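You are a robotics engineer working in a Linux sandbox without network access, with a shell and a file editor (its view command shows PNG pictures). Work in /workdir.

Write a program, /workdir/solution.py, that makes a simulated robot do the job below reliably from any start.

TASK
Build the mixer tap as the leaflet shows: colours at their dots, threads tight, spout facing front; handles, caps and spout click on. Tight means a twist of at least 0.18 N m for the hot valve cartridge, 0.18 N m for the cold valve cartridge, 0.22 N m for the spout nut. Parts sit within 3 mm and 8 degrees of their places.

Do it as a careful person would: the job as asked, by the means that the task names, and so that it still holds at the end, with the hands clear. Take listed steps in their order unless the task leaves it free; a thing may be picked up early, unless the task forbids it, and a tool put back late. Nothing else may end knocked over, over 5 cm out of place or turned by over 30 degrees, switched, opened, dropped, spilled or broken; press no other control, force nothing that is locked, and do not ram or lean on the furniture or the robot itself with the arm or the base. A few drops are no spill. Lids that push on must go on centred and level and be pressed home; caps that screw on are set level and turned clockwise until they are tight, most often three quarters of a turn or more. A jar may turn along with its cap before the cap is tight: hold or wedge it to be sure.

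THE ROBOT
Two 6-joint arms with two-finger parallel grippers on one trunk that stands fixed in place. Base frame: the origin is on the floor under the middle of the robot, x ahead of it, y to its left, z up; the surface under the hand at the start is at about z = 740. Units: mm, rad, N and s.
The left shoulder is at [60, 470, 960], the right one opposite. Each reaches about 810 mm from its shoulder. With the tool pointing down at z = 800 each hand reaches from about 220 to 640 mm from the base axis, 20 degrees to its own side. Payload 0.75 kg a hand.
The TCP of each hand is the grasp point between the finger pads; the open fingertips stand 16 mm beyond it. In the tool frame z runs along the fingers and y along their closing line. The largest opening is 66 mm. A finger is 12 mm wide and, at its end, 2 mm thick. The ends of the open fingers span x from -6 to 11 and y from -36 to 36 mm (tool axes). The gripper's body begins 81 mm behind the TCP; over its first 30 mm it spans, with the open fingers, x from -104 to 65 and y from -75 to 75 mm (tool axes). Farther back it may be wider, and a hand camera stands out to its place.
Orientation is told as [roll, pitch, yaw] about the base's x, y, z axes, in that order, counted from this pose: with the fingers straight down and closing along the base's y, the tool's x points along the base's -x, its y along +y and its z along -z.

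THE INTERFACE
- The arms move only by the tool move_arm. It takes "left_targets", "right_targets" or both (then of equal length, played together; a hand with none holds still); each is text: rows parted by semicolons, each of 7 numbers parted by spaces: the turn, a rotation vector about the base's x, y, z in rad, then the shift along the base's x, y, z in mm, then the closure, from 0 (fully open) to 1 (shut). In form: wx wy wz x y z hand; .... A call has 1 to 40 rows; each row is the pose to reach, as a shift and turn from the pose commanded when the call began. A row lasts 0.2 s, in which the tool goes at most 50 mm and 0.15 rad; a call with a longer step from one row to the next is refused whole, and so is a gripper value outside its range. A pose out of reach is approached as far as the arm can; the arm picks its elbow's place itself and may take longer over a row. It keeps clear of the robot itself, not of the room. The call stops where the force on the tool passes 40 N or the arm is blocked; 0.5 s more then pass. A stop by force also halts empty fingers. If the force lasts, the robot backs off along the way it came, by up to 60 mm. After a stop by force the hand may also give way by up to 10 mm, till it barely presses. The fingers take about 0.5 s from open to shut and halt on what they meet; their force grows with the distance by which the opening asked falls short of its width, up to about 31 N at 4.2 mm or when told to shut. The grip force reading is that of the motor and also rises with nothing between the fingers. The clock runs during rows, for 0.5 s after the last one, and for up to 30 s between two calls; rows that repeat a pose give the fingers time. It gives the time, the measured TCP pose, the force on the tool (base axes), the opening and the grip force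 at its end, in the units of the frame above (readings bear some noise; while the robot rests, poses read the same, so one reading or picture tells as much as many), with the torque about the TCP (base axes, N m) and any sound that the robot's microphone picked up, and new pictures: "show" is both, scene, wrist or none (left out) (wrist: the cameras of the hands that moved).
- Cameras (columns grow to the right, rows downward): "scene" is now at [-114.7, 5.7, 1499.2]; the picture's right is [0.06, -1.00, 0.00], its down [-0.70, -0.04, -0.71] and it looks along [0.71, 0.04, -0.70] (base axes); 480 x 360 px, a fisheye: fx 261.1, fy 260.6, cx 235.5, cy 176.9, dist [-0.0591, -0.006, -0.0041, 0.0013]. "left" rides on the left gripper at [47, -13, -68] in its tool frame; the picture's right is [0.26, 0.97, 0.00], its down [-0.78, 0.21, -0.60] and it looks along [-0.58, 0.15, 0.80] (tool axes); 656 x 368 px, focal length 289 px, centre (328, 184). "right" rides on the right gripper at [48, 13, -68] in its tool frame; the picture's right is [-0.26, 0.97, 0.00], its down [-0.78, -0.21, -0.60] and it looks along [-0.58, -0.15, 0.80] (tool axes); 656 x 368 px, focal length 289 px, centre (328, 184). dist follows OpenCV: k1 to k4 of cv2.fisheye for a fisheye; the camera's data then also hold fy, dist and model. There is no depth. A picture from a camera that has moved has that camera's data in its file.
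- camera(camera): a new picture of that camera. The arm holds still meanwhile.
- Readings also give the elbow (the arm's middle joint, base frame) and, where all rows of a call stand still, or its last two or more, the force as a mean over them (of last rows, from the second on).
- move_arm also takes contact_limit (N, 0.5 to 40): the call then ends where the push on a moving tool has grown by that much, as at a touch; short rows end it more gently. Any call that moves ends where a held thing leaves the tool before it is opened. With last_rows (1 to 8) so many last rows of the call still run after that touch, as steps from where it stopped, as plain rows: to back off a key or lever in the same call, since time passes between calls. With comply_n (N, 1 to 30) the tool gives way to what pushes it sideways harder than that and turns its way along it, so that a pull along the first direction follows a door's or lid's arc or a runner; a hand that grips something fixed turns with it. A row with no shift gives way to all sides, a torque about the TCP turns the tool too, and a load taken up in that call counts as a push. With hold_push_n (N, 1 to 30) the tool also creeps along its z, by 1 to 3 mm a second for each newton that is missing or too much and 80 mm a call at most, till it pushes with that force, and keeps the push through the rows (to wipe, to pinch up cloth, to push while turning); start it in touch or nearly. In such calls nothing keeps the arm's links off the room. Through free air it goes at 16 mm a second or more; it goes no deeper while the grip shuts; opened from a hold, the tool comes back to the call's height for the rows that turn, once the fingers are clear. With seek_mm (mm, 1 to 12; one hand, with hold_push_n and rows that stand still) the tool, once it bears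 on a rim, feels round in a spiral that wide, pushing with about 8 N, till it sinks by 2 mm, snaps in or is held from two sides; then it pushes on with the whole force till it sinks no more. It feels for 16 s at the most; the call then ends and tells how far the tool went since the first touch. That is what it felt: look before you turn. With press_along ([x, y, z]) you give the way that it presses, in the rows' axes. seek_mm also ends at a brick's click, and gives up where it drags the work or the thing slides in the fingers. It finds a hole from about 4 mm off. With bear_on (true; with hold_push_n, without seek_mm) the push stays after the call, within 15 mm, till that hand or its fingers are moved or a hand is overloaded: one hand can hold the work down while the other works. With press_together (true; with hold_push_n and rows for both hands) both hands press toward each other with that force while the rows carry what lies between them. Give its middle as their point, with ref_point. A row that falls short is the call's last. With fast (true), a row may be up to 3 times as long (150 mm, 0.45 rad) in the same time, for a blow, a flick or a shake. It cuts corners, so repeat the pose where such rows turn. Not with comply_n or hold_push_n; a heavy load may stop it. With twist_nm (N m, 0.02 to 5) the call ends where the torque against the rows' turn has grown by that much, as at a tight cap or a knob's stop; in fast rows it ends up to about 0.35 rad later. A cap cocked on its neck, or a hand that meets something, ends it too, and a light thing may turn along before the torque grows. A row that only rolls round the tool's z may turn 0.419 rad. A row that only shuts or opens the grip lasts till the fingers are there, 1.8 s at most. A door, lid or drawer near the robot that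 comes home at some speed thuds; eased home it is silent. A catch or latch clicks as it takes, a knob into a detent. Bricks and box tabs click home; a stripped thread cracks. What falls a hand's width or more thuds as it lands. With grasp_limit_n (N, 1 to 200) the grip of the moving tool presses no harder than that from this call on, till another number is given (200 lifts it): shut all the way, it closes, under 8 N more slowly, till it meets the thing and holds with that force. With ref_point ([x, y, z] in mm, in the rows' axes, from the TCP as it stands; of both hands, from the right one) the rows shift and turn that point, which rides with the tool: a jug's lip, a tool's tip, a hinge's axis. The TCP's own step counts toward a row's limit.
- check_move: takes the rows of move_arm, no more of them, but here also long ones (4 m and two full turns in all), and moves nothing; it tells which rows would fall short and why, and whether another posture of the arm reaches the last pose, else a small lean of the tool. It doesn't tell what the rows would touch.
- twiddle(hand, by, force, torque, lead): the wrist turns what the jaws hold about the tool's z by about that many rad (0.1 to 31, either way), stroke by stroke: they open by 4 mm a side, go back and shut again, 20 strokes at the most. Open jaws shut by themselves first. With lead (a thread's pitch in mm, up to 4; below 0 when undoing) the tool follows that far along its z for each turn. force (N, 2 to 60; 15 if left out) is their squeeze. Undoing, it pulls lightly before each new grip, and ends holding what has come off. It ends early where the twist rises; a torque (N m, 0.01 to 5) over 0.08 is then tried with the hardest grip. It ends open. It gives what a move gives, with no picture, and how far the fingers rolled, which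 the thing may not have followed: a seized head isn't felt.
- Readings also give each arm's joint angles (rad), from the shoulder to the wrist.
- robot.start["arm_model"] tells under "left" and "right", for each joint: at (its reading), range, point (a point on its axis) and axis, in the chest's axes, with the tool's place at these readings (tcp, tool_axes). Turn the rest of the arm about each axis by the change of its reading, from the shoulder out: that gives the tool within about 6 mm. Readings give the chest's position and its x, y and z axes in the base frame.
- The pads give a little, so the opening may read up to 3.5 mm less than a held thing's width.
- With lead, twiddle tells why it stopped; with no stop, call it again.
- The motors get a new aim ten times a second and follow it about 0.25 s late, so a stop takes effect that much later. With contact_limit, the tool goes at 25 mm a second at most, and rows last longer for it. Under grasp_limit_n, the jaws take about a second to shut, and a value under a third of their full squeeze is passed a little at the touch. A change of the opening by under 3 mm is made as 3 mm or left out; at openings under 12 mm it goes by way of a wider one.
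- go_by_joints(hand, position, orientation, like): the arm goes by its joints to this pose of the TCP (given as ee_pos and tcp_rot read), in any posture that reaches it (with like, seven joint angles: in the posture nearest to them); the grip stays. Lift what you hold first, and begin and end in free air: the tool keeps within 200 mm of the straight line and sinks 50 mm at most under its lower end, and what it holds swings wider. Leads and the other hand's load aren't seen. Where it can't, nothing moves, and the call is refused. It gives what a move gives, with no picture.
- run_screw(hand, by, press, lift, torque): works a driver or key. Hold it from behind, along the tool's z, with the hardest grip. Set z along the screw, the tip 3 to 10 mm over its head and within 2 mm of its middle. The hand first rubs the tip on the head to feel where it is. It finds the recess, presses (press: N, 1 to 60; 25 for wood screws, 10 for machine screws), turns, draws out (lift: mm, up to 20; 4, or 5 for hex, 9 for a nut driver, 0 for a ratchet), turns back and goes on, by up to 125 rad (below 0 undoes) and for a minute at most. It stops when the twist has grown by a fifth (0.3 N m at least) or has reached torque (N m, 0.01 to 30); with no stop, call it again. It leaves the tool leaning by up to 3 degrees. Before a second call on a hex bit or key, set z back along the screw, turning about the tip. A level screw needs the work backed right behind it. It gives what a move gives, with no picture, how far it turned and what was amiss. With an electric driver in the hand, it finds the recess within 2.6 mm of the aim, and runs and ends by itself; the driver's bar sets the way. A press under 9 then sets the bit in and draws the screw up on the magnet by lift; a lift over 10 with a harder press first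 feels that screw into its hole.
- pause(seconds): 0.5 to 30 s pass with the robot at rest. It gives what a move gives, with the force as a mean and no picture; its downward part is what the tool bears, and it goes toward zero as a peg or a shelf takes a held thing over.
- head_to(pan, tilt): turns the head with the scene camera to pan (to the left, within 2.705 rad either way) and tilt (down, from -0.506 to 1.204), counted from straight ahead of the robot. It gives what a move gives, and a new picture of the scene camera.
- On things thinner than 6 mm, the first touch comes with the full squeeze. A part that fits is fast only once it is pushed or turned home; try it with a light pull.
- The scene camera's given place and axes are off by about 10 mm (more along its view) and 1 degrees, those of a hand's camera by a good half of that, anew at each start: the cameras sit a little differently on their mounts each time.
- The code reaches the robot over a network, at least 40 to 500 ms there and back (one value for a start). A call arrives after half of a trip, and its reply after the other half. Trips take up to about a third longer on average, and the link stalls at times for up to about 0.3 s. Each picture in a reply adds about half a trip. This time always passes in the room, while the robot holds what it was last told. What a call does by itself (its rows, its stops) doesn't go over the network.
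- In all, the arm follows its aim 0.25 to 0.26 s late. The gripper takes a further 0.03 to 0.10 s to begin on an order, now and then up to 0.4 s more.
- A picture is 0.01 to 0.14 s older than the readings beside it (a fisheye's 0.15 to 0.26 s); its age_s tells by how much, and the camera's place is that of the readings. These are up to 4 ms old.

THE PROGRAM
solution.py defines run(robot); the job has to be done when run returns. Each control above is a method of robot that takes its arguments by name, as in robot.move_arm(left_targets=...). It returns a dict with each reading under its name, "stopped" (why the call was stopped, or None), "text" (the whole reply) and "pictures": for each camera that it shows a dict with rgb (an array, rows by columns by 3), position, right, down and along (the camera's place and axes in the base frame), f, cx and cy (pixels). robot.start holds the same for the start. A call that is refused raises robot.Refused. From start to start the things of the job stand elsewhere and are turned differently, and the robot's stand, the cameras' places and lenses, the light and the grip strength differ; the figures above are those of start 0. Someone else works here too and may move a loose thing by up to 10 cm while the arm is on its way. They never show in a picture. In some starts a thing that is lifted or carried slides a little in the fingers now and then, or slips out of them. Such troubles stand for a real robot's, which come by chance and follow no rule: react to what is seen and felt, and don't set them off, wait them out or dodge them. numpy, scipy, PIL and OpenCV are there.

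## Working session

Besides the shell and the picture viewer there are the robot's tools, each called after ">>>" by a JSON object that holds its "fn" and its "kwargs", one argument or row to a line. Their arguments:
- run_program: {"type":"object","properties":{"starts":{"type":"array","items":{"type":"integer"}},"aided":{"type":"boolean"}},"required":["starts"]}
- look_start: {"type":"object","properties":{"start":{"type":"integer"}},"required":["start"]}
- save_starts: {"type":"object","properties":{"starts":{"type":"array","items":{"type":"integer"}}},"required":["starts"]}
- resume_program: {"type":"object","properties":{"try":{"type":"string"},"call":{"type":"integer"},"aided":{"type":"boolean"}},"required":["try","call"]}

Start 0 reads:
clock: 0.0
left_ee_pos: [260.6, 127.6, 1081.7]
left_tcp_rot: [0.011, 0.007, -0.002]
left_wrist_force: [0.4, 0.8, 0.2]
left_torque: [-0.04, -0.04, 0.05]
left_width: 66.0
left_gripper_force: 0.1
left_joint angles: [1.04, 0.141, 0.0, 1.321, 0.002, 1.693, 1.038]
left_elbow: [111.0, 383.0, 1249.0]
right_ee_pos: [326.0, -138.1, 1056.0]
right_tcp_rot: [-0.005, 0.006, 0.002]
right_wrist_force: [0.1, 0.3, 0.6]
right_torque: [0.01, 0.03, -0.01]
right_width: 66.0
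right_gripper_force: 0.2
right_joint angles: [0.895, 0.234, 0.0, 1.278, 0.0, 1.639, 0.894]
right_elbow: [140.0, -371.0, 1237.9]
chest position: [0.1, -0.0, 960.1]
chest axes: [[1.0, 0.0, 0.0], [0.0, 1.0, 0.0], [0.0, 0.0, 1.0]]
head pan, tilt: [0.063, 0.777]
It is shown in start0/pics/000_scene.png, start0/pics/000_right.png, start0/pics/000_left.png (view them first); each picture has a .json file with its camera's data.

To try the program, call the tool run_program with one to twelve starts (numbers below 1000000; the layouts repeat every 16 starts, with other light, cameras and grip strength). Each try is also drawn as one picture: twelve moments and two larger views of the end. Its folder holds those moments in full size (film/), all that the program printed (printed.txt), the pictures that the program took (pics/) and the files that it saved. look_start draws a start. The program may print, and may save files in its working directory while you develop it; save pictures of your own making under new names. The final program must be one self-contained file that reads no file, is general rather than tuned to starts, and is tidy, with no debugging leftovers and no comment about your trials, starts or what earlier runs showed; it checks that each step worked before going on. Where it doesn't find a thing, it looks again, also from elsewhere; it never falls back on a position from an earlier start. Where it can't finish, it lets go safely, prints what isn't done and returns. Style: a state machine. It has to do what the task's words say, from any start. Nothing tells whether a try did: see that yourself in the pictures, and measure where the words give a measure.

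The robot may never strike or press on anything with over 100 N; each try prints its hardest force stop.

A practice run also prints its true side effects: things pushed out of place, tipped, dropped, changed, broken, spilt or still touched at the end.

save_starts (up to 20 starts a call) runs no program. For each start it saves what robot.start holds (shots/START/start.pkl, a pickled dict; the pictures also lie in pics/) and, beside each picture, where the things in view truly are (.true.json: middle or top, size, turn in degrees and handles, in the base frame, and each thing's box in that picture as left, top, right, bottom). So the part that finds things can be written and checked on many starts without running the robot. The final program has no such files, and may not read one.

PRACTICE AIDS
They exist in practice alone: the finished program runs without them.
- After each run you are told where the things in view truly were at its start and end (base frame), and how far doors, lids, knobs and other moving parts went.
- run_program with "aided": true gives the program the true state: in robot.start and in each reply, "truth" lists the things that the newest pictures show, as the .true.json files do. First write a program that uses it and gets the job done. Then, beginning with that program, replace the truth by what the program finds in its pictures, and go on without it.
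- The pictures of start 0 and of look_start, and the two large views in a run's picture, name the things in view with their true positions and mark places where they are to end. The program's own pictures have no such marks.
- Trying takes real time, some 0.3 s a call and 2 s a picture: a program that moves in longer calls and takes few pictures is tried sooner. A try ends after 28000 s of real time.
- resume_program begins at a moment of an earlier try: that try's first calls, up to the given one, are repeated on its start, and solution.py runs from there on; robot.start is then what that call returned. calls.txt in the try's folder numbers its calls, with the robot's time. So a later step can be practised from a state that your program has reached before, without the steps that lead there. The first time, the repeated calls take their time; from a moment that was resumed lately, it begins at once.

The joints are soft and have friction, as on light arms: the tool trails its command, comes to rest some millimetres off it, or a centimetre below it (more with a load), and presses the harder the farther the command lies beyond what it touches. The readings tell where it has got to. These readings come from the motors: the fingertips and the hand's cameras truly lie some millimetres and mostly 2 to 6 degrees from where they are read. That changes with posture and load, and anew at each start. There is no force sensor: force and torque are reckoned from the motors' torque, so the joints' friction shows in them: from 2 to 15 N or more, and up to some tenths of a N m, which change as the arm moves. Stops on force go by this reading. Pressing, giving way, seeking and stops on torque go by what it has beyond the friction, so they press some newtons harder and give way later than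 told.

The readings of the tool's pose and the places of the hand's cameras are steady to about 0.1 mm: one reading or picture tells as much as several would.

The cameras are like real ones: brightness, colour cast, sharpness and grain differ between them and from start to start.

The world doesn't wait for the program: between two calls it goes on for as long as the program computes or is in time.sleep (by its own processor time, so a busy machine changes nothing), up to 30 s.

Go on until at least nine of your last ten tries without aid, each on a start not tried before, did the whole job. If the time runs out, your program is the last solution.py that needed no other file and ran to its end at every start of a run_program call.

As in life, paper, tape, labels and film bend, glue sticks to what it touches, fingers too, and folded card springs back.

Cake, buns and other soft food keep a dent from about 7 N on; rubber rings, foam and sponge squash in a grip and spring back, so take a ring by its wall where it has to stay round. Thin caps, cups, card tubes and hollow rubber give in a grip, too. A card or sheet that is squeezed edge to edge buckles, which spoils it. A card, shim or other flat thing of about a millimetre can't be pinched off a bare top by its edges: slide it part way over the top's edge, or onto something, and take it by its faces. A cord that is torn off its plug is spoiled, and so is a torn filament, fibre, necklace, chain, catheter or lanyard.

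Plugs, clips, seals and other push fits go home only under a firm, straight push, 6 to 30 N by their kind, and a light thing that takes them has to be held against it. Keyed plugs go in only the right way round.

```bash
cd /workdir; ls -laR . | head -50; cat start0/pics/*.json; nproc; free -g; python3 -c "import cv2, scipy, numpy; print(cv2.__version__, scipy.__version__, numpy.__version__)"; python3 --version
```

```text
.:
total 16
drwxr-xr-x  4 agent agent 4096 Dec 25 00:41 .
drwxr-xr-x 22 root  root  4096 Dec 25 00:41 ..
drwxr-xr-x  2 agent agent 4096 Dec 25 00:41 pics
drwxr-xr-x  3 agent agent 4096 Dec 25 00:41 start0

./pics:
total 8
drwxr-xr-x 2 agent agent 4096 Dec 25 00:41 .
drwxr-xr-x 4 agent agent 4096 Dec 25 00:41 ..

./start0:
total 12
drwxr-xr-x 3 agent agent 4096 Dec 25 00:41 .
drwxr-xr-x 4 agent agent 4096 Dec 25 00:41 ..
drwxr-xr-x 2 agent agent 4096 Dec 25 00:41 pics

./start0/pics:
total 892
drwxr-xr-x 2 agent agent   4096 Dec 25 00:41 .
drwxr-xr-x 3 agent agent   4096 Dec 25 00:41 ..
-rw-r--r-- 1 agent agent    196 Jan  1  1970 000_left.json
-rw-r--r-- 1 agent agent 311503 Jan  1  1970 000_left.png
-rw-r--r-- 1 agent agent    199 Jan  1  1970 000_right.json
-rw-r--r-- 1 agent agent 312129 Jan  1  1970 000_right.png
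-rw-r--r-- 1 agent agent    270 Jan  1  1970 000_scene.json
-rw-r--r-- 1 agent agent 259898 Jan  1  1970 000_scene.png
{"position": [213.2, 115.1, 1148.9], "right": [-0.2559, 0.9666, 0.0121], "down": [0.7803, 0.1992, 0.5928], "along": [0.5706, 0.1611, -0.8053], "f": 289.4, "cx": 328.0, "cy": 184.0, "age_s": 0.016}{"position": [279.1, -125.9, 1123.9], "right": [0.2539, 0.9672, -0.0067], "down": [0.7794, -0.2005, 0.5937], "along": [0.5729, -0.1559, -0.8047], "f": 289.4, "cx": 328.0, "cy": 184.0, "age_s": 0.026}{"position": [-114.7, 5.7, 1499.2], "right": [0.062, -0.9981, 0.0], "down": [-0.6998, -0.0434, -0.713], "along": [0.7116, 0.0442, -0.7012], "f": 261.1, "cx": 235.5, "cy": 176.9, "fy": 260.6, "dist": [-0.0591, -0.006, -0.0041, 0.0013], "model": "fisheye", "age_s": 0.203}2
               total        used        free      shared  buff/cache   available
Mem:               3           0           3           0           0           3
Swap:              0           0           0
4.12.0 1.16.1 2.3.5
Python 3.13.15
```

View /workdir/start0/pics/000_scene.png

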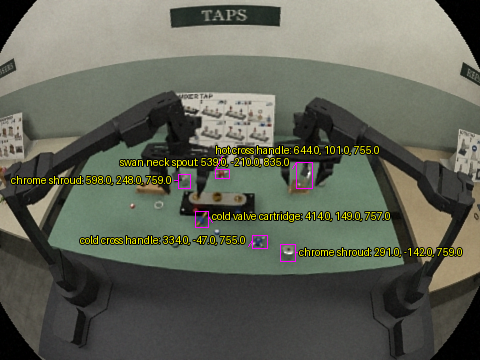

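View /workdir/start0/pics/000_right.png

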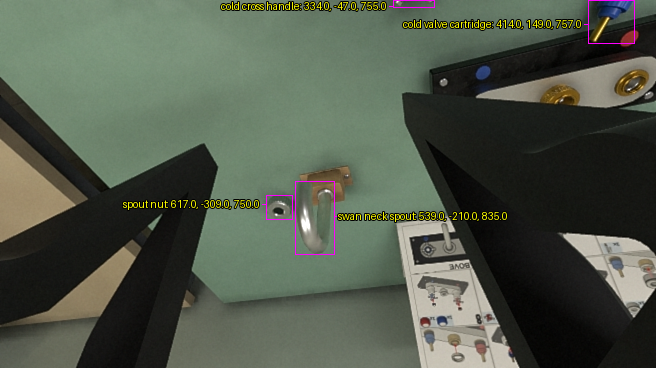

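View /workdir/start0/pics/000_left.png

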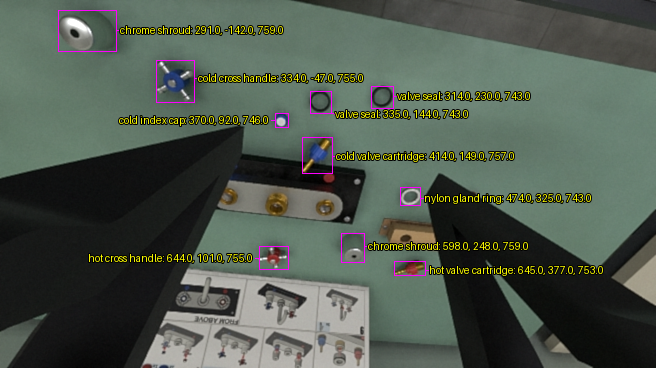

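>>> {"fn": "save_starts", "kwargs": {
  "starts": [0,1,2,3,4,5,6,7,8,9,10,11,12,13,14,15]
}}

```text
shots/0: start.pkl, pics/000_scene.true.json, pics/000_right.true.json, pics/000_left.true.json
shots/1: start.pkl, pics/000_scene.true.json, pics/000_right.true.json, pics/000_left.true.json
shots/2: start.pkl, pics/000_scene.true.json, pics/000_right.true.json, pics/000_left.true.json
shots/3: start.pkl, pics/000_scene.true.json, pics/000_right.true.json, pics/000_left.true.json
shots/4: start.pkl, pics/000_scene.true.json, pics/000_right.true.json, pics/000_left.true.json
shots/5: start.pkl, pics/000_scene.true.json, pics/000_right.true.json, pics/000_left.true.json
shots/6: start.pkl, pics/000_scene.true.json, pics/000_right.true.json, pics/000_left.true.json
shots/7: start.pkl, pics/000_scene.true.json, pics/000_right.true.json, pics/000_left.true.json
shots/8: start.pkl, pics/000_scene.true.json, pics/000_right.true.json, pics/000_left.true.json
shots/9: start.pkl, pics/000_scene.true.json, pics/000_right.true.json, pics/000_left.true.json
shots/10: start.pkl, pics/000_scene.true.json, pics/000_right.true.json, pics/000_left.true.json
shots/11: start.pkl, pics/000_scene.true.json, pics/000_right.true.json, pics/000_left.true.json
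shots/12: start.pkl, pics/000_scene.true.json, pics/000_right.true.json, pics/000_left.true.json
shots/13: start.pkl, pics/000_scene.true.json, pics/000_right.true.json, pics/000_left.true.json
shots/14: start.pkl, pics/000_scene.true.json, pics/000_right.true.json, pics/000_left.true.json
shots/15: start.pkl, pics/000_scene.true.json, pics/000_right.true.json, pics/000_left.true.json
```

>>> {"fn": "look_start", "kwargs": {
  "start": 1
}}

```text
clock: 0.0
left_ee_pos: [288.1, 30.2, 1037.4]
left_tcp_rot: [0.012, 0.006, -0.002]
left_wrist_force: [1.2, -0.7, 0.6]
left_torque: [0.02, 0.02, 0.04]
left_width: 66.0
left_gripper_force: 0.1
left_joint angles: [1.093, 0.525, 0.0, 0.887, 0.0, 1.744, 1.089]
left_elbow: [152.8, 290.8, 1189.9]
right_ee_pos: [349.4, -295.5, 1031.4]
right_tcp_rot: [-0.007, 0.007, 0.002]
right_wrist_force: [-0.5, -0.1, 0.2]
right_torque: [0.0, 0.04, -0.01]
right_width: 66.0
right_gripper_force: 0.1
right_joint angles: [0.545, -0.059, 0.0, 1.737, -0.002, 1.475, 0.543]
right_elbow: [96.0, -447.9, 1263.1]
chest position: [-0.2, 0.1, 960.0]
chest axes: [[1.0, 0.0, 0.0], [0.0, 1.0, 0.0], [0.0, 0.0, 1.0]]
head pan, tilt: [0.127, 0.798]
pictures: runs/002_start1/pics/000_scene.png, runs/002_start1/pics/000_right.png, runs/002_start1/pics/000_left.png
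```

```bash
cd /workdir; ls -R runs shots | head -40; cat shots/0/pics/000_scene.true.json; echo; cat shots/0/pics/000_left.true.json; echo; cat shots/0/pics/000_right.true.json; python3 -c "
import pickle
d=pickle.load(open('shots/0/start.pkl','rb'))
for k,v in d.items():
    if k=='pictures':
        for c,p in v.items(): print(c,{a:(b if a!='rgb' else b.shape) for a,b in p.items()})
    else: print(k,repr(v))
"
```

```text
runs:
002_start1

runs/002_start1:
pics

runs/002_start1/pics:
000_left.json
000_left.png
000_right.json
000_right.png
000_scene.json
000_scene.png

shots:
0
1
10
11
12
13
14
15
2
3
4
5
6
7
8
9

shots/0:
pics
start.pkl

shots/0/pics:
000_left.json
000_left.png
000_left.true.json
{"time_s": 0.0, "things": [{"name": "valve seal", "centre": [314.0, 230.0, 743.0], "size": [30.0, 30.0, 7.0], "yaw": -159.0, "tilt": 0, "foot_top_z": [740.0, 747.0]}, {"name": "chrome shroud", "centre": [598.0, 248.0, 759.0], "size": [44.0, 44.0, 39.0], "yaw": -87.0, "tilt": 0, "foot_top_z": [740.0, 779.0], "box": [178, 174, 190, 188]}, {"name": "valve seal", "centre": [335.0, 144.0, 743.0], "size": [30.0, 30.0, 7.0], "yaw": 151.0, "tilt": 0, "foot_top_z": [740.0, 747.0]}, {"name": "chrome shroud", "centre": [291.0, -142.0, 759.0], "size": [44.0, 44.0, 39.0], "yaw": -52.0, "tilt": 0, "foot_top_z": [740.0, 779.0], "box": [280, 244, 295, 261]}, {"name": "nylon gland ring", "centre": [474.0, 325.0, 743.0], "size": [34.0, 34.0, 7.0], "yaw": 135.0, "tilt": 0, "foot_top_z": [740.0, 747.0]}, {"name": "spout nut", "centre": [617.0, -309.0, 750.0], "size": [44.0, 44.0, 21.0], "yaw": -172.0, "tilt": 0, "foot_top_z": [740.0, 761.0]}, {"name": "swan neck spout", "centre": [539.0, -210.0, 835.0], "size": [27.0, 105.0, 164.0], "yaw": -90.0, "tilt": 2, "foot_top_z": [751.0, 918.0], "box":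 [296, 162, 312, 188]}, {"name": "hot valve cartridge", "centre": [645.0, 377.0, 753.0], "size": [27.0, 27.0, 62.0], "yaw": 123.0, "tilt": 90, "foot_top_z": [740.0, 767.0]}, {"name": "cold valve cartridge", "centre": [414.0, 149.0, 757.0], "size": [27.0, 27.0, 62.0], "yaw": 141.0, "tilt": 74, "foot_top_z": [735.0, 779.0], "box": [195, 211, 208, 227]}, {"name": "hot cross handle", "centre": [644.0, 101.0, 755.0], "size": [56.0, 56.0, 29.0], "yaw": -165.0, "tilt": 0, "foot_top_z": [740.0, 769.0], "box": [215, 169, 229, 178]}, {"name": "cold cross handle", "centre": [334.0, -47.0, 755.0], "size": [56.0, 56.0, 29.0], "yaw": 126.0, "tilt": 0, "foot_top_z": [740.0, 769.0], "box": [252, 235, 267, 248]}, {"name": "cold index cap", "centre": [370.0, 92.0, 746.0], "size": [19.0, 19.0, 11.0], "yaw": -59.0, "tilt": 0, "foot_top_z": [740.0, 751.0]}]}
{"time_s": 0.0, "things": [{"name": "valve seal", "centre": [314.0, 230.0, 743.0], "size": [30.0, 30.0, 7.0], "yaw": -159.0, "tilt": 0, "foot_top_z": [740.0, 747.0], "box": [371, 86, 393, 108]}, {"name": "chrome shroud", "centre": [598.0, 248.0, 759.0], "size": [44.0, 44.0, 39.0], "yaw": -87.0, "tilt": 0, "foot_top_z": [740.0, 779.0], "box": [341, 233, 364, 262]}, {"name": "valve seal", "centre": [335.0, 144.0, 743.0], "size": [30.0, 30.0, 7.0], "yaw": 151.0, "tilt": 0, "foot_top_z": [740.0, 747.0], "box": [310, 91, 331, 113]}, {"name": "chrome shroud", "centre": [291.0, -142.0, 759.0], "size": [44.0, 44.0, 39.0], "yaw": -52.0, "tilt": 0, "foot_top_z": [740.0, 779.0], "box": [58, 10, 116, 51]}, {"name": "nylon gland ring", "centre": [474.0, 325.0, 743.0], "size": [34.0, 34.0, 7.0], "yaw": 135.0, "tilt": 0, "foot_top_z": [740.0, 747.0], "box": [400, 187, 420, 205]}, {"name": "spout nut", "centre": [617.0, -309.0, 750.0], "size": [44.0, 44.0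, 21.0], "yaw": -172.0, "tilt": 0, "foot_top_z": [740.0, 761.0]}, {"name": "swan neck spout", "centre": [539.0, -210.0, 835.0], "size": [27.0, 105.0, 164.0], "yaw": -90.0, "tilt": 2, "foot_top_z": [751.0, 918.0]}, {"name": "hot valve cartridge", "centre": [645.0, 377.0, 753.0], "size": [27.0, 27.0, 62.0], "yaw": 123.0, "tilt": 90, "foot_top_z": [740.0, 767.0], "box": [394, 261, 425, 275]}, {"name": "cold valve cartridge", "centre": [414.0, 149.0, 757.0], "size": [27.0, 27.0, 62.0], "yaw": 141.0, "tilt": 74, "foot_top_z": [735.0, 779.0], "box": [302, 137, 332, 173]}, {"name": "hot cross handle", "centre": [644.0, 101.0, 755.0], "size": [56.0, 56.0, 29.0], "yaw": -165.0, "tilt": 0, "foot_top_z": [740.0, 769.0], "box": [259, 246, 288, 269]}, {"name": "cold cross handle", "centre": [334.0, -47.0, 755.0], "size": [56.0, 56.0, 29.0], "yaw": 126.0, "tilt": 0, "foot_top_z": [740.0, 769.0], "box": [156, 60, 194, 102]}, {"name": "cold index cap", "centre": [370.0, 92.0, 746.0], "size": [19.0, 19.0, 11.0], "yaw": -59.0, "tilt": 0, "foot_top_z": [740.0, 751.0], "box": [275, 113, 288, 127]}]}
{"time_s": 0.0, "things": [{"name": "valve seal", "centre": [314.0, 230.0, 743.0], "size": [30.0, 30.0, 7.0], "yaw": -159.0, "tilt": 0, "foot_top_z": [740.0, 747.0]}, {"name": "chrome shroud", "centre": [598.0, 248.0, 759.0], "size": [44.0, 44.0, 39.0], "yaw": -87.0, "tilt": 0, "foot_top_z": [740.0, 779.0]}, {"name": "valve seal", "centre": [335.0, 144.0, 743.0], "size": [30.0, 30.0, 7.0], "yaw": 151.0, "tilt": 0, "foot_top_z": [740.0, 747.0]}, {"name": "chrome shroud", "centre": [291.0, -142.0, 759.0], "size": [44.0, 44.0, 39.0], "yaw": -52.0, "tilt": 0, "foot_top_z": [740.0, 779.0]}, {"name": "nylon gland ring", "centre": [474.0, 325.0, 743.0], "size": [34.0, 34.0, 7.0], "yaw": 135.0, "tilt":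 0, "foot_top_z": [740.0, 747.0]}, {"name": "spout nut", "centre": [617.0, -309.0, 750.0], "size": [44.0, 44.0, 21.0], "yaw": -172.0, "tilt": 0, "foot_top_z": [740.0, 761.0], "box": [266, 195, 292, 219]}, {"name": "swan neck spout", "centre": [539.0, -210.0, 835.0], "size": [27.0, 105.0, 164.0], "yaw": -90.0, "tilt": 2, "foot_top_z": [751.0, 918.0], "box": [295, 181, 334, 254]}, {"name": "hot valve cartridge", "centre": [645.0, 377.0, 753.0], "size": [27.0, 27.0, 62.0], "yaw": 123.0, "tilt": 90, "foot_top_z": [740.0, 767.0]}, {"name": "cold valve cartridge", "centre": [414.0, 149.0, 757.0], "size": [27.0, 27.0, 62.0], "yaw": 141.0, "tilt": 74, "foot_top_z": [735.0, 779.0], "box": [588, 0, 634, 43]}, {"name": "hot cross handle", "centre": [644.0, 101.0, 755.0], "size": [56.0, 56.0, 29.0], "yaw": -165.0, "tilt": 0, "foot_top_z": [740.0, 769.0]}, {"name": "cold cross handle", "centre": [334.0, -47.0, 755.0], "size": [56.0, 56.0, 29.0], "yaw": 126.0, "tilt": 0, "foot_top_z": [740.0, 769.0], "box": [393, 0, 434, 7]}, {"name": "cold index cap", "centre": [370.0, 92.0, 746.0], "size": [19.0, 19.0, 11.0], "yaw": -59.0, "tilt": 0, "foot_top_z": [740.0, 751.0]}]}stopped None
text 'clock: 0.0\nleft_ee_pos: [260.6, 127.6, 1081.7]\nleft_tcp_rot: [0.011, 0.007, -0.002]\nleft_wrist_force: [0.4, 0.8, 0.2]\nleft_torque: [-0.04, -0.04, 0.05]\nleft_width: 66.0\nleft_gripper_force: 0.1\nleft_joint angles: [1.04, 0.141, 0.0, 1.321, 0.002, 1.693, 1.038]\nleft_elbow: [111.0, 383.0, 1249.0]\nright_ee_pos: [326.0, -138.1, 1056.0]\nright_tcp_rot: [-0.005, 0.006, 0.002]\nright_wrist_force: [0.1, 0.3, 0.6]\nright_torque: [0.01, 0.03, -0.01]\nright_width: 66.0\nright_gripper_force: 0.2\nright_joint angles: [0.895, 0.234, 0.0, 1.278, 0.0, 1.639, 0.894]\nright_elbow: [140.0, -371.0, 1237.9]\nchest position: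 [0.1, -0.0, 960.1]\nchest axes: [[1.0, 0.0, 0.0], [0.0, 1.0, 0.0], [0.0, 0.0, 1.0]]\nhead pan, tilt: [0.063, 0.777]'
clock 0.0
left_ee_pos [260.6, 127.6, 1081.7]
left_tcp_rot [0.011, 0.007, -0.002]
left_wrist_force [0.4, 0.8, 0.2]
left_torque [-0.04, -0.04, 0.05]
left_width 66.0
left_gripper_force 0.1
left_joint angles [1.04, 0.141, 0.0, 1.321, 0.002, 1.693, 1.038]
left_elbow [111.0, 383.0, 1249.0]
right_ee_pos [326.0, -138.1, 1056.0]
right_tcp_rot [-0.005, 0.006, 0.002]
right_wrist_force [0.1, 0.3, 0.6]
right_torque [0.01, 0.03, -0.01]
right_width 66.0
right_gripper_force 0.2
right_joint angles [0.895, 0.234, 0.0, 1.278, 0.0, 1.639, 0.894]
right_elbow [140.0, -371.0, 1237.9]
chest position [0.1, -0.0, 960.1]
chest axes [[1.0, 0.0, 0.0], [0.0, 1.0, 0.0], [0.0, 0.0, 1.0]]
head pan, tilt [0.063, 0.777]
scene {'position': array([-114.7,    5.7, 1499.2]), 'right': array([ 0.062 , -0.9981,  0.    ]), 'down': array([-0.6998, -0.0434, -0.713 ]), 'along': array([ 0.7116,  0.0442, -0.7012]), 'f': 261.1, 'cx': 235.5, 'cy': 176.9, 'fy': 260.6, 'dist': array([-0.0591, -0.006 , -0.0041,  0.0013]), 'model': 'fisheye', 'age_s': 0.203, 'rgb': (360, 480, 3)}
right {'position': array([ 279.1, -125.9, 1123.9]), 'right': array([ 0.2539,  0.9672, -0.0067]), 'down': array([ 0.7794, -0.2005,  0.5937]), 'along': array([ 0.5729, -0.1559, -0.8047]), 'f': 289.4, 'cx': 328.0, 'cy': 184.0, 'age_s': 0.026, 'rgb': (368, 656, 3)}
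left {'position': array([ 213.2,  115.1, 1148.9]), 'right': array([-0.2559,  0.9666,  0.0121]), 'down': array([0.7803, 0.1992, 0.5928]), 'along': array([ 0.5706,  0.1611, -0.8053]), 'f': 289.4, 'cx': 328.0, 'cy': 184.0, 'age_s': 0.016, 'rgb': (368, 656, 3)}
arm_model {'left': {'at': [1.04022, 0.14085, 0.0, 1.32052, 0.00209, 1.69297, 1.03847], 'range': [[-3.05433, 3.05433], [-1.81514, 1.22173], [0.0, 0.0], [0.03491, 3.10669], [-3.05433, 3.05433], [-1.8326, 2.19911], [-3.05433, 3.05433]], 'point': [[60.0, 470.0, -48.0], [60.0, 470.0, 0.0], [60.0, 470.0, 0.0], [111.2, 382.8, 288.7], [211.8, 211.3, 310.5], [262.1, 125.6, 321.4], [261.2, 126.6, 216.7]], 'axis': [[0.0, 0.0, -1.0], [0.8625, 0.5061, 0.0], [0.0, 0.0, 0.0], [0.8625, 0.5061, 0.0], [-0.503, 0.8573, -0.1092], [0.8626, 0.5059, -0.0021], [0.0083, -0.01, 0.9999]], 'slides': [False, False, False, False, False, False, False], 'tcp': [260.5, 127.6, 121.7], 'tool_axes': [[-1.0, 0.0012, 0.0075], [0.0013, 1.0, 0.01], [-0.0075, 0.01, -0.9999]]}, 'right': {'at': [0.895, 0.23387, 0.0, 1.27758, 0.00087, 1.63834, 0.89291], 'range': [[-3.05433, 3.05433], [-1.81514, 1.22173], [0.0, 0.0], [0.03491, 3.10669], [-3.05433, 3.05433], [-1.8326, 2.19911], [-3.05433, 3.05433]], 'point': [[60.0, -470.0, -48.1], [60.0, -470.0, 0.0], [60.0, -470.0, 0.0], [139.7, -370.6, 278.0], [264.6, -214.8, 289.9], [327.0, -136.9, 295.8], [326.4, -137.5, 191.1]], 'axis': [[0.0, 0.0, 1.0], [-0.7802, 0.6255, 0.0], [0.0, 0.0, 0.0], [-0.7802, 0.6255, 0.0], [0.6244, 0.7788, 0.0593], [-0.7802, 0.6255, 0.0008], [-0.0057, -0.0059, -1.0]], 'slides': [False, False, False, False, False, False, False], 'tcp': [326.0, -138.1, 96.1], 'tool_axes': [[-1.0, -0.0014, 0.005], [-0.0014, 1.0, -0.0059], [-0.0049, -0.0059, -1.0]]}}
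```

View /workdir/runs/002_start1/pics/000_scene.png

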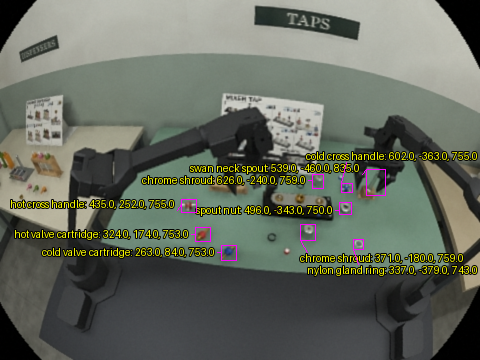

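View /workdir/runs/002_start1/pics/000_left.png

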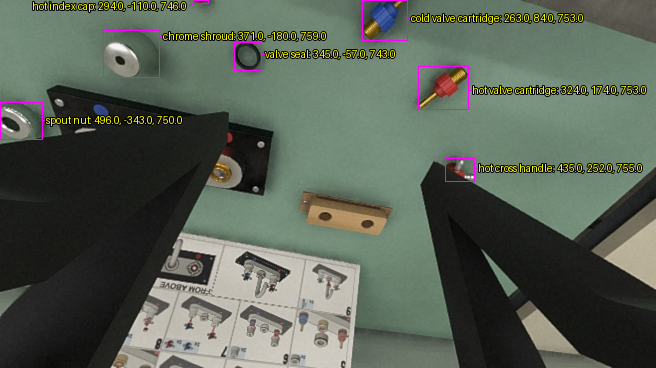

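```bash
cd /workdir; cat > list_truth.py <<'E'
import json,sys
for s in range(16):
    t=json.load(open(f'shots/{s}/pics/000_scene.true.json'))['things']
    print('--- start',s,len(t))
    for o in sorted(t,key=lambda o:o['name']): print('  ',o['name'].ljust(24),o['centre'],o['size'],o['yaw'],o['tilt'],o['foot_top_z'], {k:v for k,v in o.items() if k not in('name','centre','size','yaw','tilt','foot_top_z','box')} or '')
E
python3 list_truth.py
python3 -c "
from PIL import Image
W=Image.new('RGB',(480*4,360*4))
for s in range(16):
    W.paste(Image.open(f'shots/{s}/pics/000_scene.png'),((s%4)*480,(s//4)*360))
W.save('pics/scenes.png')
"
```

```text
--- start 0 12
   chrome shroud            [598.0, 248.0, 759.0] [44.0, 44.0, 39.0] -87.0 0 [740.0, 779.0] 
   chrome shroud            [291.0, -142.0, 759.0] [44.0, 44.0, 39.0] -52.0 0 [740.0, 779.0] 
   cold cross handle        [334.0, -47.0, 755.0] [56.0, 56.0, 29.0] 126.0 0 [740.0, 769.0] 
   cold index cap           [370.0, 92.0, 746.0] [19.0, 19.0, 11.0] -59.0 0 [740.0, 751.0] 
   cold valve cartridge     [414.0, 149.0, 757.0] [27.0, 27.0, 62.0] 141.0 74 [735.0, 779.0] 
   hot cross handle         [644.0, 101.0, 755.0] [56.0, 56.0, 29.0] -165.0 0 [740.0, 769.0] 
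   hot valve cartridge      [645.0, 377.0, 753.0] [27.0, 27.0, 62.0] 123.0 90 [740.0, 767.0] 
   nylon gland ring         [474.0, 325.0, 743.0] [34.0, 34.0, 7.0] 135.0 0 [740.0, 747.0] 
   spout nut                [617.0, -309.0, 750.0] [44.0, 44.0, 21.0] -172.0 0 [740.0, 761.0] 
   swan neck spout          [539.0, -210.0, 835.0] [27.0, 105.0, 164.0] -90.0 2 [751.0, 918.0] 
   valve seal               [314.0, 230.0, 743.0] [30.0, 30.0, 7.0] -159.0 0 [740.0, 747.0] 
   valve seal               [335.0, 144.0, 743.0] [30.0, 30.0, 7.0] 151.0 0 [740.0, 747.0] 
--- start 1 13
   chrome shroud            [371.0, -180.0, 759.0] [44.0, 44.0, 39.0] 60.0 0 [740.0, 779.0] 
   chrome shroud            [626.0, -240.0, 759.0] [44.0, 44.0, 39.0] -161.0 0 [740.0, 779.0] 
   cold cross handle        [602.0, -363.0, 755.0] [56.0, 56.0, 29.0] 38.0 0 [740.0, 769.0] 
   cold index cap           [669.0, -352.0, 746.0] [19.0, 19.0, 11.0] 79.0 0 [740.0, 751.0] 
   cold valve cartridge     [263.0, 84.0, 753.0] [27.0, 27.0, 62.0] -32.0 90 [740.0, 767.0] 
   hot cross handle         [435.0, 252.0, 755.0] [56.0, 56.0, 29.0] 9.0 0 [740.0, 769.0] 
   hot index cap            [294.0, -110.0, 746.0] [19.0, 19.0, 11.0] 22.0 0 [740.0, 751.0] 
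   hot valve cartridge      [324.0, 174.0, 753.0] [27.0, 27.0, 62.0] 149.0 90 [740.0, 767.0] 
   nylon gland ring         [337.0, -379.0, 743.0] [34.0, 34.0, 7.0] 126.0 0 [740.0, 747.0] 
   spout nut                [496.0, -343.0, 750.0] [44.0, 44.0, 21.0] -104.0 0 [740.0, 761.0] 
   swan neck spout          [539.0, -460.0, 835.0] [27.0, 105.0, 164.0] -90.0 2 [751.0, 918.0] 
   valve seal               [601.0, -165.0, 743.0] [30.0, 30.0, 7.0] 35.0 0 [740.0, 747.0] 
   valve seal               [345.0, -57.0, 743.0] [30.0, 30.0, 7.0] -18.0 0 [740.0, 747.0] 
--- start 2 13
   chrome shroud            [647.0, 362.0, 759.0] [44.0, 44.0, 39.0] -46.0 0 [740.0, 779.0] 
   chrome shroud            [370.0, -253.0, 759.0] [44.0, 44.0, 39.0] 178.0 0 [740.0, 779.0] 
   cold cross handle        [283.0, -227.0, 755.0] [56.0, 56.0, 29.0] -32.0 0 [740.0, 769.0] 
   cold index cap           [599.0, -54.0, 746.0] [19.0, 19.0, 11.0] -41.0 0 [740.0, 751.0] 
   cold valve cartridge     [506.0, 208.0, 753.0] [27.0, 27.0, 62.0] 150.0 90 [740.0, 767.0] 
   hot cross handle         [333.0, 201.0, 755.0] [56.0, 56.0, 29.0] -49.0 0 [740.0, 769.0] 
   hot index cap            [590.0, 57.0, 746.0] [19.0, 19.0, 11.0] -103.0 0 [740.0, 751.0] 
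   hot valve cartridge      [444.0, 434.0, 753.0] [27.0, 27.0, 62.0] 127.0 90 [740.0, 767.0] 
   nylon gland ring         [520.0, -179.0, 743.0] [34.0, 34.0, 7.0] -3.0 0 [740.0, 747.0] 
   spout nut                [698.0, -201.0, 750.0] [44.0, 44.0, 21.0] -91.0 0 [740.0, 761.0] 
   swan neck spout          [539.0, -260.0, 835.0] [27.0, 105.0, 164.0] -90.0 2 [751.0, 918.0] 
   valve seal               [429.0, 345.0, 743.0] [30.0, 30.0, 7.0] 142.0 0 [740.0, 747.0] 
   valve seal               [427.0, -137.0, 743.0] [30.0, 30.0, 7.0] 47.0 0 [740.0, 747.0] 
--- start 3 13
   chrome shroud            [312.0, 5.0, 759.0] [44.0, 44.0, 39.0] -98.0 0 [740.0, 779.0] 
   chrome shroud            [427.0, -182.0, 759.0] [44.0, 44.0, 39.0] -141.0 0 [740.0, 779.0] 
   cold cross handle        [287.0, -266.0, 755.0] [56.0, 56.0, 29.0] -20.0 0 [740.0, 769.0] 
   cold index cap           [527.0, -165.0, 746.0] [19.0, 19.0, 11.0] 125.0 0 [740.0, 751.0] 
   cold valve cartridge     [577.0, 21.0, 753.0] [27.0, 27.0, 62.0] 3.0 90 [740.0, 767.0] 
   hot cross handle         [624.0, 150.0, 755.0] [56.0, 56.0, 29.0] -142.0 0 [740.0, 769.0] 
   hot index cap            [627.0, 225.0, 746.0] [19.0, 19.0, 11.0] -112.0 0 [740.0, 751.0] 
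   hot valve cartridge      [595.0, 383.0, 753.0] [27.0, 27.0, 62.0] 85.0 90 [740.0, 767.0] 
   nylon gland ring         [419.0, 288.0, 743.0] [34.0, 34.0, 7.0] -18.0 0 [740.0, 747.0] 
   spout nut                [367.0, 149.0, 750.0] [44.0, 44.0, 21.0] -75.0 0 [740.0, 761.0] 
   swan neck spout          [539.0, -260.0, 835.0] [27.0, 105.0, 164.0] -90.0 2 [751.0, 918.0] 
   valve seal               [289.0, 185.0, 743.0] [30.0, 30.0, 7.0] 174.0 0 [740.0, 747.0] 
   valve seal               [393.0, 41.0, 743.0] [30.0, 30.0, 7.0] 17.0 0 [740.0, 747.0] 
--- start 4 13
   chrome shroud            [427.0, 458.0, 759.0] [44.0, 44.0, 39.0] 64.0 0 [740.0, 779.0] 
   chrome shroud            [441.0, -91.0, 759.0] [44.0, 44.0, 39.0] 30.0 0 [740.0, 779.0] 
   cold cross handle        [574.0, -44.0, 755.0] [56.0, 56.0, 29.0] 0.0 0 [740.0, 769.0] 
   cold index cap           [369.0, 101.0, 746.0] [19.0, 19.0, 11.0] 8.0 0 [740.0, 751.0] 
   cold valve cartridge     [610.0, 436.0, 753.0] [27.0, 27.0, 62.0] 131.0 90 [740.0, 767.0] 
   hot cross handle         [316.0, 438.0, 755.0] [56.0, 56.0, 29.0] 5.0 0 [740.0, 769.0] 
   hot index cap            [373.0, 299.0, 746.0] [19.0, 19.0, 11.0] -135.0 0 [740.0, 751.0] 
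   hot valve cartridge      [406.0, 89.0, 753.0] [27.0, 27.0, 62.0] 13.0 90 [737.0, 769.0] 
   nylon gland ring         [432.0, 334.0, 743.0] [34.0, 34.0, 7.0] -37.0 0 [740.0, 747.0] 
   spout nut                [353.0, 205.0, 750.0] [44.0, 44.0, 21.0] -152.0 0 [740.0, 761.0] 
   swan neck spout          [539.0, -160.0, 835.0] [27.0, 105.0, 164.0] -90.0 2 [751.0, 918.0] 
   valve seal               [309.0, 134.0, 743.0] [30.0, 30.0, 7.0] 67.0 0 [740.0, 747.0] 
   valve seal               [604.0, 140.0, 743.0] [30.0, 30.0, 7.0] -167.0 0 [740.0, 747.0] 
--- start 5 10
   chrome shroud            [367.0, 87.0, 759.0] [44.0, 44.0, 39.0] -93.0 0 [740.0, 779.0] 
   chrome shroud            [462.0, -120.0, 759.0] [44.0, 44.0, 39.0] -122.0 0 [740.0, 779.0] 
   cold cross handle        [326.0, -154.0, 755.0] [56.0, 56.0, 29.0] -151.0 0 [740.0, 769.0] 
   cold index cap           [624.0, 75.0, 746.0] [19.0, 19.0, 11.0] 43.0 0 [740.0, 751.0] 
   cold valve cartridge     [646.0, 146.0, 753.0] [27.0, 27.0, 62.0] 145.0 90 [740.0, 767.0] 
   hot cross handle         [638.0, 375.0, 755.0] [56.0, 56.0, 29.0] 45.0 0 [740.0, 769.0] 
   hot valve cartridge      [323.0, 330.0, 753.0] [27.0, 27.0, 62.0] -32.0 90 [740.0, 767.0] 
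   nylon gland ring         [566.0, 31.0, 743.0] [34.0, 34.0, 7.0] -162.0 0 [740.0, 747.0] 
   spout nut                [297.0, 71.0, 750.0] [44.0, 44.0, 21.0] -52.0 0 [740.0, 761.0] 
   swan neck spout          [539.0, -210.0, 835.0] [27.0, 105.0, 164.0] -90.0 2 [751.0, 918.0] 
--- start 6 12
   chrome shroud            [439.0, 282.0, 759.0] [44.0, 44.0, 39.0] 96.0 0 [740.0, 779.0] 
   chrome shroud            [482.0, -199.0, 759.0] [44.0, 44.0, 39.0] 45.0 0 [740.0, 779.0] 
   cold cross handle        [287.0, -253.0, 755.0] [56.0, 56.0, 29.0] 136.0 0 [740.0, 769.0] 
   cold index cap           [623.0, -420.0, 746.0] [19.0, 19.0, 11.0] 91.0 0 [740.0, 751.0] 
   cold valve cartridge     [372.0, 219.0, 753.0] [27.0, 27.0, 62.0] 75.0 90 [740.0, 767.0] 
   hot cross handle         [667.0, 306.0, 755.0] [56.0, 56.0, 29.0] 137.0 0 [740.0, 769.0] 
   hot index cap            [589.0, -6.0, 746.0] [19.0, 19.0, 11.0] -49.0 0 [740.0, 751.0] 
   hot valve cartridge      [308.0, 104.0, 753.0] [27.0, 27.0, 62.0] -139.0 90 [740.0, 767.0] 
   nylon gland ring         [368.0, 86.0, 743.0] [34.0, 34.0, 7.0] -171.0 0 [740.0, 747.0] 
   spout nut                [645.0, 105.0, 750.0] [44.0, 44.0, 21.0] 173.0 0 [740.0, 761.0] 
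   swan neck spout          [539.0, -310.0, 835.0] [27.0, 105.0, 164.0] -90.0 2 [751.0, 918.0] 
   valve seal               [573.0, 165.0, 743.0] [30.0, 30.0, 7.0] -28.0 0 [740.0, 747.0] 
--- start 7 11
   chrome shroud            [549.0, 184.0, 759.0] [44.0, 44.0, 39.0] 38.0 0 [740.0, 779.0] 
   chrome shroud            [511.0, -94.0, 759.0] [44.0, 44.0, 39.0] 134.0 0 [740.0, 779.0] 
   cold cross handle        [425.0, -155.0, 755.0] [56.0, 56.0, 29.0] 180.0 0 [740.0, 769.0] 
   cold index cap           [393.0, -232.0, 746.0] [19.0, 19.0, 11.0] -34.0 0 [740.0, 751.0] 
   cold valve cartridge     [298.0, 259.0, 753.0] [27.0, 27.0, 62.0] -9.0 90 [740.0, 767.0] 
   hot cross handle         [282.0, 388.0, 755.0] [56.0, 56.0, 29.0] 84.0 0 [740.0, 769.0] 
   hot valve cartridge      [319.0, 97.0, 753.0] [27.0, 27.0, 62.0] 3.0 90 [740.0, 767.0] 
   nylon gland ring         [572.0, 37.0, 743.0] [34.0, 34.0, 7.0] -131.0 0 [740.0, 747.0] 
   spout nut                [587.0, -137.0, 750.0] [44.0, 44.0, 21.0] 96.0 0 [740.0, 761.0] 
   swan neck spout          [489.0, -260.0, 835.0] [27.0, 105.0, 164.0] -90.0 2 [751.0, 918.0] 
   valve seal               [351.0, -116.0, 743.0] [30.0, 30.0, 7.0] 22.0 0 [740.0, 747.0] 
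--- start 8 12
   chrome shroud            [242.0, 140.0, 759.0] [44.0, 44.0, 39.0] 46.0 0 [740.0, 779.0] 
   chrome shroud            [298.0, -33.0, 759.0] [44.0, 44.0, 39.0] -75.0 0 [740.0, 779.0] 
   cold cross handle        [443.0, -322.0, 755.0] [56.0, 56.0, 29.0] 47.0 0 [740.0, 769.0] 
   cold index cap           [356.0, 234.0, 746.0] [19.0, 19.0, 11.0] 159.0 0 [740.0, 751.0] 
   cold valve cartridge     [579.0, 116.0, 753.0] [27.0, 27.0, 62.0] -58.0 90 [740.0, 767.0] 
   hot cross handle         [391.0, 322.0, 755.0] [56.0, 56.0, 29.0] 90.0 0 [740.0, 769.0] 
   hot valve cartridge      [323.0, 76.0, 753.0] [27.0, 27.0, 62.0] 7.0 90 [740.0, 767.0] 
   leaflet                  [729.0, 127.0, 873.0] [420.0, 193.0, 265.0] -89.0 0 [740.0, 1005.0] 
   spout nut                [558.0, 5.0, 750.0] [44.0, 44.0, 21.0] -59.0 0 [740.0, 761.0] 
   swan neck spout          [489.0, -210.0, 835.0] [27.0, 105.0, 164.0] -90.0 2 [751.0, 918.0] 
   valve seal               [584.0, 195.0, 743.0] [30.0, 30.0, 7.0] -36.0 0 [740.0, 747.0] 
   valve seal               [430.0, -160.0, 743.0] [30.0, 30.0, 7.0] 127.0 0 [740.0, 747.0] 
--- start 9 11
   chrome shroud            [626.0, -31.0, 759.0] [44.0, 44.0, 39.0] -50.0 0 [740.0, 779.0] 
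   chrome shroud            [499.0, -105.0, 759.0] [44.0, 44.0, 39.0] -11.0 0 [740.0, 779.0] 
   cold cross handle        [369.0, -135.0, 755.0] [56.0, 56.0, 29.0] 55.0 0 [740.0, 769.0] 
   cold valve cartridge     [537.0, 473.0, 753.0] [27.0, 27.0, 62.0] -122.0 90 [740.0, 767.0] 
   hot cross handle         [411.0, 365.0, 755.0] [56.0, 56.0, 29.0] 150.0 0 [740.0, 769.0] 
   hot index cap            [333.0, 341.0, 746.0] [19.0, 19.0, 11.0] -170.0 0 [740.0, 751.0] 
   hot valve cartridge      [392.0, 56.0, 753.0] [27.0, 27.0, 62.0] -130.0 90 [737.0, 769.0] 
   nylon gland ring         [326.0, -7.0, 743.0] [34.0, 34.0, 7.0] 14.0 0 [740.0, 747.0] 
   spout nut                [572.0, 158.0, 750.0] [44.0, 44.0, 21.0] -62.0 0 [740.0, 761.0] 
   swan neck spout          [539.0, -210.0, 835.0] [27.0, 105.0, 164.0] -90.0 2 [751.0, 918.0] 
   valve seal               [635.0, 113.0, 743.0] [30.0, 30.0, 7.0] 175.0 0 [740.0, 747.0] 
--- start 10 11
   chrome shroud            [605.0, 361.0, 759.0] [44.0, 44.0, 39.0] 114.0 0 [740.0, 779.0] 
   chrome shroud            [514.0, -117.0, 759.0] [44.0, 44.0, 39.0] -17.0 0 [740.0, 779.0] 
   cold cross handle        [290.0, -123.0, 755.0] [56.0, 56.0, 29.0] 117.0 0 [740.0, 769.0] 
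   cold index cap           [303.0, 147.0, 746.0] [19.0, 19.0, 11.0] -46.0 0 [740.0, 751.0] 
   hot cross handle         [296.0, 258.0, 755.0] [56.0, 56.0, 29.0] -56.0 0 [740.0, 769.0] 
   hot valve cartridge      [589.0, 84.0, 753.0] [27.0, 27.0, 62.0] 106.0 90 [740.0, 767.0] 
   nylon gland ring         [588.0, -25.0, 743.0] [34.0, 34.0, 7.0] 145.0 0 [740.0, 747.0] 
   spout nut                [412.0, -265.0, 750.0] [44.0, 44.0, 21.0] -78.0 0 [740.0, 761.0] 
   swan neck spout          [489.0, -210.0, 835.0] [27.0, 105.0, 164.0] -90.0 2 [751.0, 918.0] 
   valve seal               [620.0, 137.0, 743.0] [30.0, 30.0, 7.0] -10.0 0 [740.0, 747.0] 
   valve seal               [527.0, 192.0, 743.0] [30.0, 30.0, 7.0] 78.0 0 [740.0, 747.0] 
--- start 11 12
   chrome shroud            [289.0, 288.0, 759.0] [44.0, 44.0, 39.0] 179.0 0 [740.0, 779.0] 
   chrome shroud            [484.0, -156.0, 759.0] [44.0, 44.0, 39.0] -178.0 0 [740.0, 779.0] 
   cold cross handle        [311.0, -103.0, 755.0] [56.0, 56.0, 29.0] 58.0 0 [740.0, 769.0] 
   cold valve cartridge     [471.0, 453.0, 754.0] [27.0, 27.0, 62.0] -43.0 90 [736.0, 771.0] 
   hot cross handle         [613.0, 244.0, 755.0] [56.0, 56.0, 29.0] 75.0 0 [740.0, 769.0] 
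   hot index cap            [384.0, 75.0, 746.0] [19.0, 19.0, 11.0] -176.0 0 [740.0, 751.0] 
   hot valve cartridge      [355.0, 169.0, 753.0] [27.0, 27.0, 62.0] -87.0 90 [740.0, 767.0] 
   nylon gland ring         [412.0, -154.0, 743.0] [34.0, 34.0, 7.0] 154.0 0 [740.0, 747.0] 
   spout nut                [379.0, -8.0, 750.0] [44.0, 44.0, 21.0] -56.0 0 [740.0, 761.0] 
   swan neck spout          [539.0, -260.0, 835.0] [27.0, 105.0, 164.0] -90.0 2 [751.0, 918.0] 
   valve seal               [418.0, 287.0, 743.0] [30.0, 30.0, 7.0] -85.0 0 [740.0, 747.0] 
   valve seal               [621.0, 132.0, 743.0] [30.0, 30.0, 7.0] 121.0 0 [740.0, 747.0] 
--- start 12 13
   chrome shroud            [300.0, 158.0, 759.0] [44.0, 44.0, 39.0] -143.0 0 [740.0, 779.0] 
   chrome shroud            [337.0, -252.0, 759.0] [44.0, 44.0, 39.0] 60.0 0 [740.0, 779.0] 
   cold cross handle        [356.0, -62.0, 755.0] [56.0, 56.0, 29.0] -60.0 0 [740.0, 769.0] 
   cold index cap           [421.0, 71.0, 746.0] [19.0, 19.0, 11.0] -4.0 0 [740.0, 751.0] 
   cold valve cartridge     [645.0, 319.0, 753.0] [27.0, 27.0, 62.0] 150.0 90 [740.0, 767.0] 
   hot cross handle         [392.0, 362.0, 755.0] [56.0, 56.0, 29.0] 72.0 0 [740.0, 769.0] 
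   hot index cap            [672.0, 260.0, 746.0] [19.0, 19.0, 11.0] -119.0 0 [740.0, 751.0] 
   hot valve cartridge      [409.0, 181.0, 753.0] [27.0, 27.0, 62.0] 144.0 90 [735.0, 772.0] 
   nylon gland ring         [631.0, 63.0, 743.0] [34.0, 34.0, 7.0] -85.0 0 [740.0, 747.0] 
   spout nut                [644.0, -70.0, 750.0] [44.0, 44.0, 21.0] -36.0 0 [740.0, 761.0] 
   swan neck spout          [539.0, -260.0, 835.0] [27.0, 105.0, 164.0] -90.0 2 [751.0, 918.0] 
   valve seal               [280.0, 255.0, 743.0] [30.0, 30.0, 7.0] -86.0 0 [740.0, 747.0] 
   valve seal               [270.0, 60.0, 743.0] [30.0, 30.0, 7.0] -51.0 0 [740.0, 747.0] 
--- start 13 13
   chrome shroud            [365.0, 97.0, 759.0] [44.0, 44.0, 39.0] -44.0 0 [740.0, 779.0] 
   chrome shroud            [474.0, -281.0, 759.0] [44.0, 44.0, 39.0] 16.0 0 [740.0, 779.0] 
   cold cross handle        [355.0, -95.0, 755.0] [56.0, 56.0, 29.0] 118.0 0 [740.0, 769.0] 
   cold index cap           [681.0, -242.0, 746.0] [19.0, 19.0, 11.0] 48.0 0 [740.0, 751.0] 
   cold valve cartridge     [427.0, 195.0, 753.0] [27.0, 27.0, 62.0] 94.0 90 [740.0, 767.0] 
   hot cross handle         [598.0, 405.0, 755.0] [56.0, 56.0, 29.0] -8.0 0 [740.0, 769.0] 
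   hot index cap            [517.0, 240.0, 746.0] [19.0, 19.0, 11.0] -15.0 0 [740.0, 751.0] 
   hot valve cartridge      [472.0, 368.0, 753.0] [27.0, 27.0, 62.0] -177.0 90 [740.0, 767.0] 
   nylon gland ring         [648.0, 129.0, 743.0] [34.0, 34.0, 7.0] 132.0 0 [740.0, 747.0] 
   spout nut                [663.0, -112.0, 750.0] [44.0, 44.0, 21.0] -142.0 0 [740.0, 761.0] 
   swan neck spout          [589.0, -310.0, 835.0] [27.0, 105.0, 164.0] -90.0 2 [751.0, 918.0] 
   valve seal               [505.0, -177.0, 743.0] [30.0, 30.0, 7.0] -157.0 0 [740.0, 747.0] 
   valve seal               [305.0, -213.0, 743.0] [30.0, 30.0, 7.0] 99.0 0 [740.0, 747.0] 
--- start 14 13
   chrome shroud            [610.0, -65.0, 759.0] [44.0, 44.0, 39.0] -65.0 0 [740.0, 779.0] 
   chrome shroud            [579.0, -237.0, 759.0] [44.0, 44.0, 39.0] -39.0 0 [740.0, 779.0] 
   cold cross handle        [283.0, -244.0, 755.0] [56.0, 56.0, 29.0] -36.0 0 [740.0, 769.0] 
   cold index cap           [472.0, -392.0, 746.0] [19.0, 19.0, 11.0] 178.0 0 [740.0, 751.0] 
   cold valve cartridge     [586.0, 15.0, 753.0] [27.0, 27.0, 62.0] 168.0 90 [740.0, 767.0] 
   hot cross handle         [356.0, 258.0, 755.0] [56.0, 56.0, 29.0] -152.0 0 [740.0, 769.0] 
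   hot index cap            [366.0, -182.0, 746.0] [19.0, 19.0, 11.0] 108.0 0 [740.0, 751.0] 
   hot valve cartridge      [294.0, 51.0, 753.0] [27.0, 27.0, 62.0] 46.0 90 [740.0, 767.0] 
   nylon gland ring         [488.0, 150.0, 743.0] [34.0, 34.0, 7.0] 107.0 0 [740.0, 747.0] 
   spout nut                [307.0, -151.0, 750.0] [44.0, 44.0, 21.0] -124.0 0 [740.0, 761.0] 
   swan neck spout          [539.0, -460.0, 835.0] [27.0, 105.0, 164.0] -90.0 2 [751.0, 918.0] 
   valve seal               [400.0, 0.0, 743.0] [30.0, 30.0, 7.0] 89.0 0 [740.0, 747.0] 
   valve seal               [570.0, -323.0, 743.0] [30.0, 30.0, 7.0] 57.0 0 [740.0, 747.0] 
--- start 15 12
   chrome shroud            [298.0, 95.0, 759.0] [44.0, 44.0, 39.0] 149.0 0 [740.0, 779.0] 
   chrome shroud            [391.0, -33.0, 759.0] [44.0, 44.0, 39.0] -132.0 0 [740.0, 779.0] 
   cold cross handle        [322.0, -141.0, 755.0] [56.0, 56.0, 29.0] 75.0 0 [740.0, 769.0] 
   cold index cap           [637.0, -227.0, 746.0] [19.0, 19.0, 11.0] -115.0 0 [740.0, 751.0] 
   cold valve cartridge     [574.0, 36.0, 753.0] [27.0, 27.0, 62.0] -152.0 90 [740.0, 767.0] 
   hot cross handle         [611.0, 196.0, 755.0] [56.0, 56.0, 29.0] 134.0 0 [740.0, 769.0] 
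   hot index cap            [599.0, 276.0, 746.0] [19.0, 19.0, 11.0] -13.0 0 [740.0, 751.0] 
   hot valve cartridge      [307.0, 247.0, 753.0] [27.0, 27.0, 62.0] -75.0 90 [740.0, 767.0] 
   nylon gland ring         [570.0, -210.0, 743.0] [34.0, 34.0, 7.0] 58.0 0 [740.0, 747.0] 
   spout nut                [585.0, -118.0, 750.0] [44.0, 44.0, 21.0] -178.0 0 [740.0, 761.0] 
   swan neck spout          [539.0, -310.0, 835.0] [27.0, 105.0, 164.0] -90.0 2 [751.0, 918.0] 
   valve seal               [378.0, 36.0, 743.0] [30.0, 30.0, 7.0] 108.0 0 [740.0, 747.0] 
```

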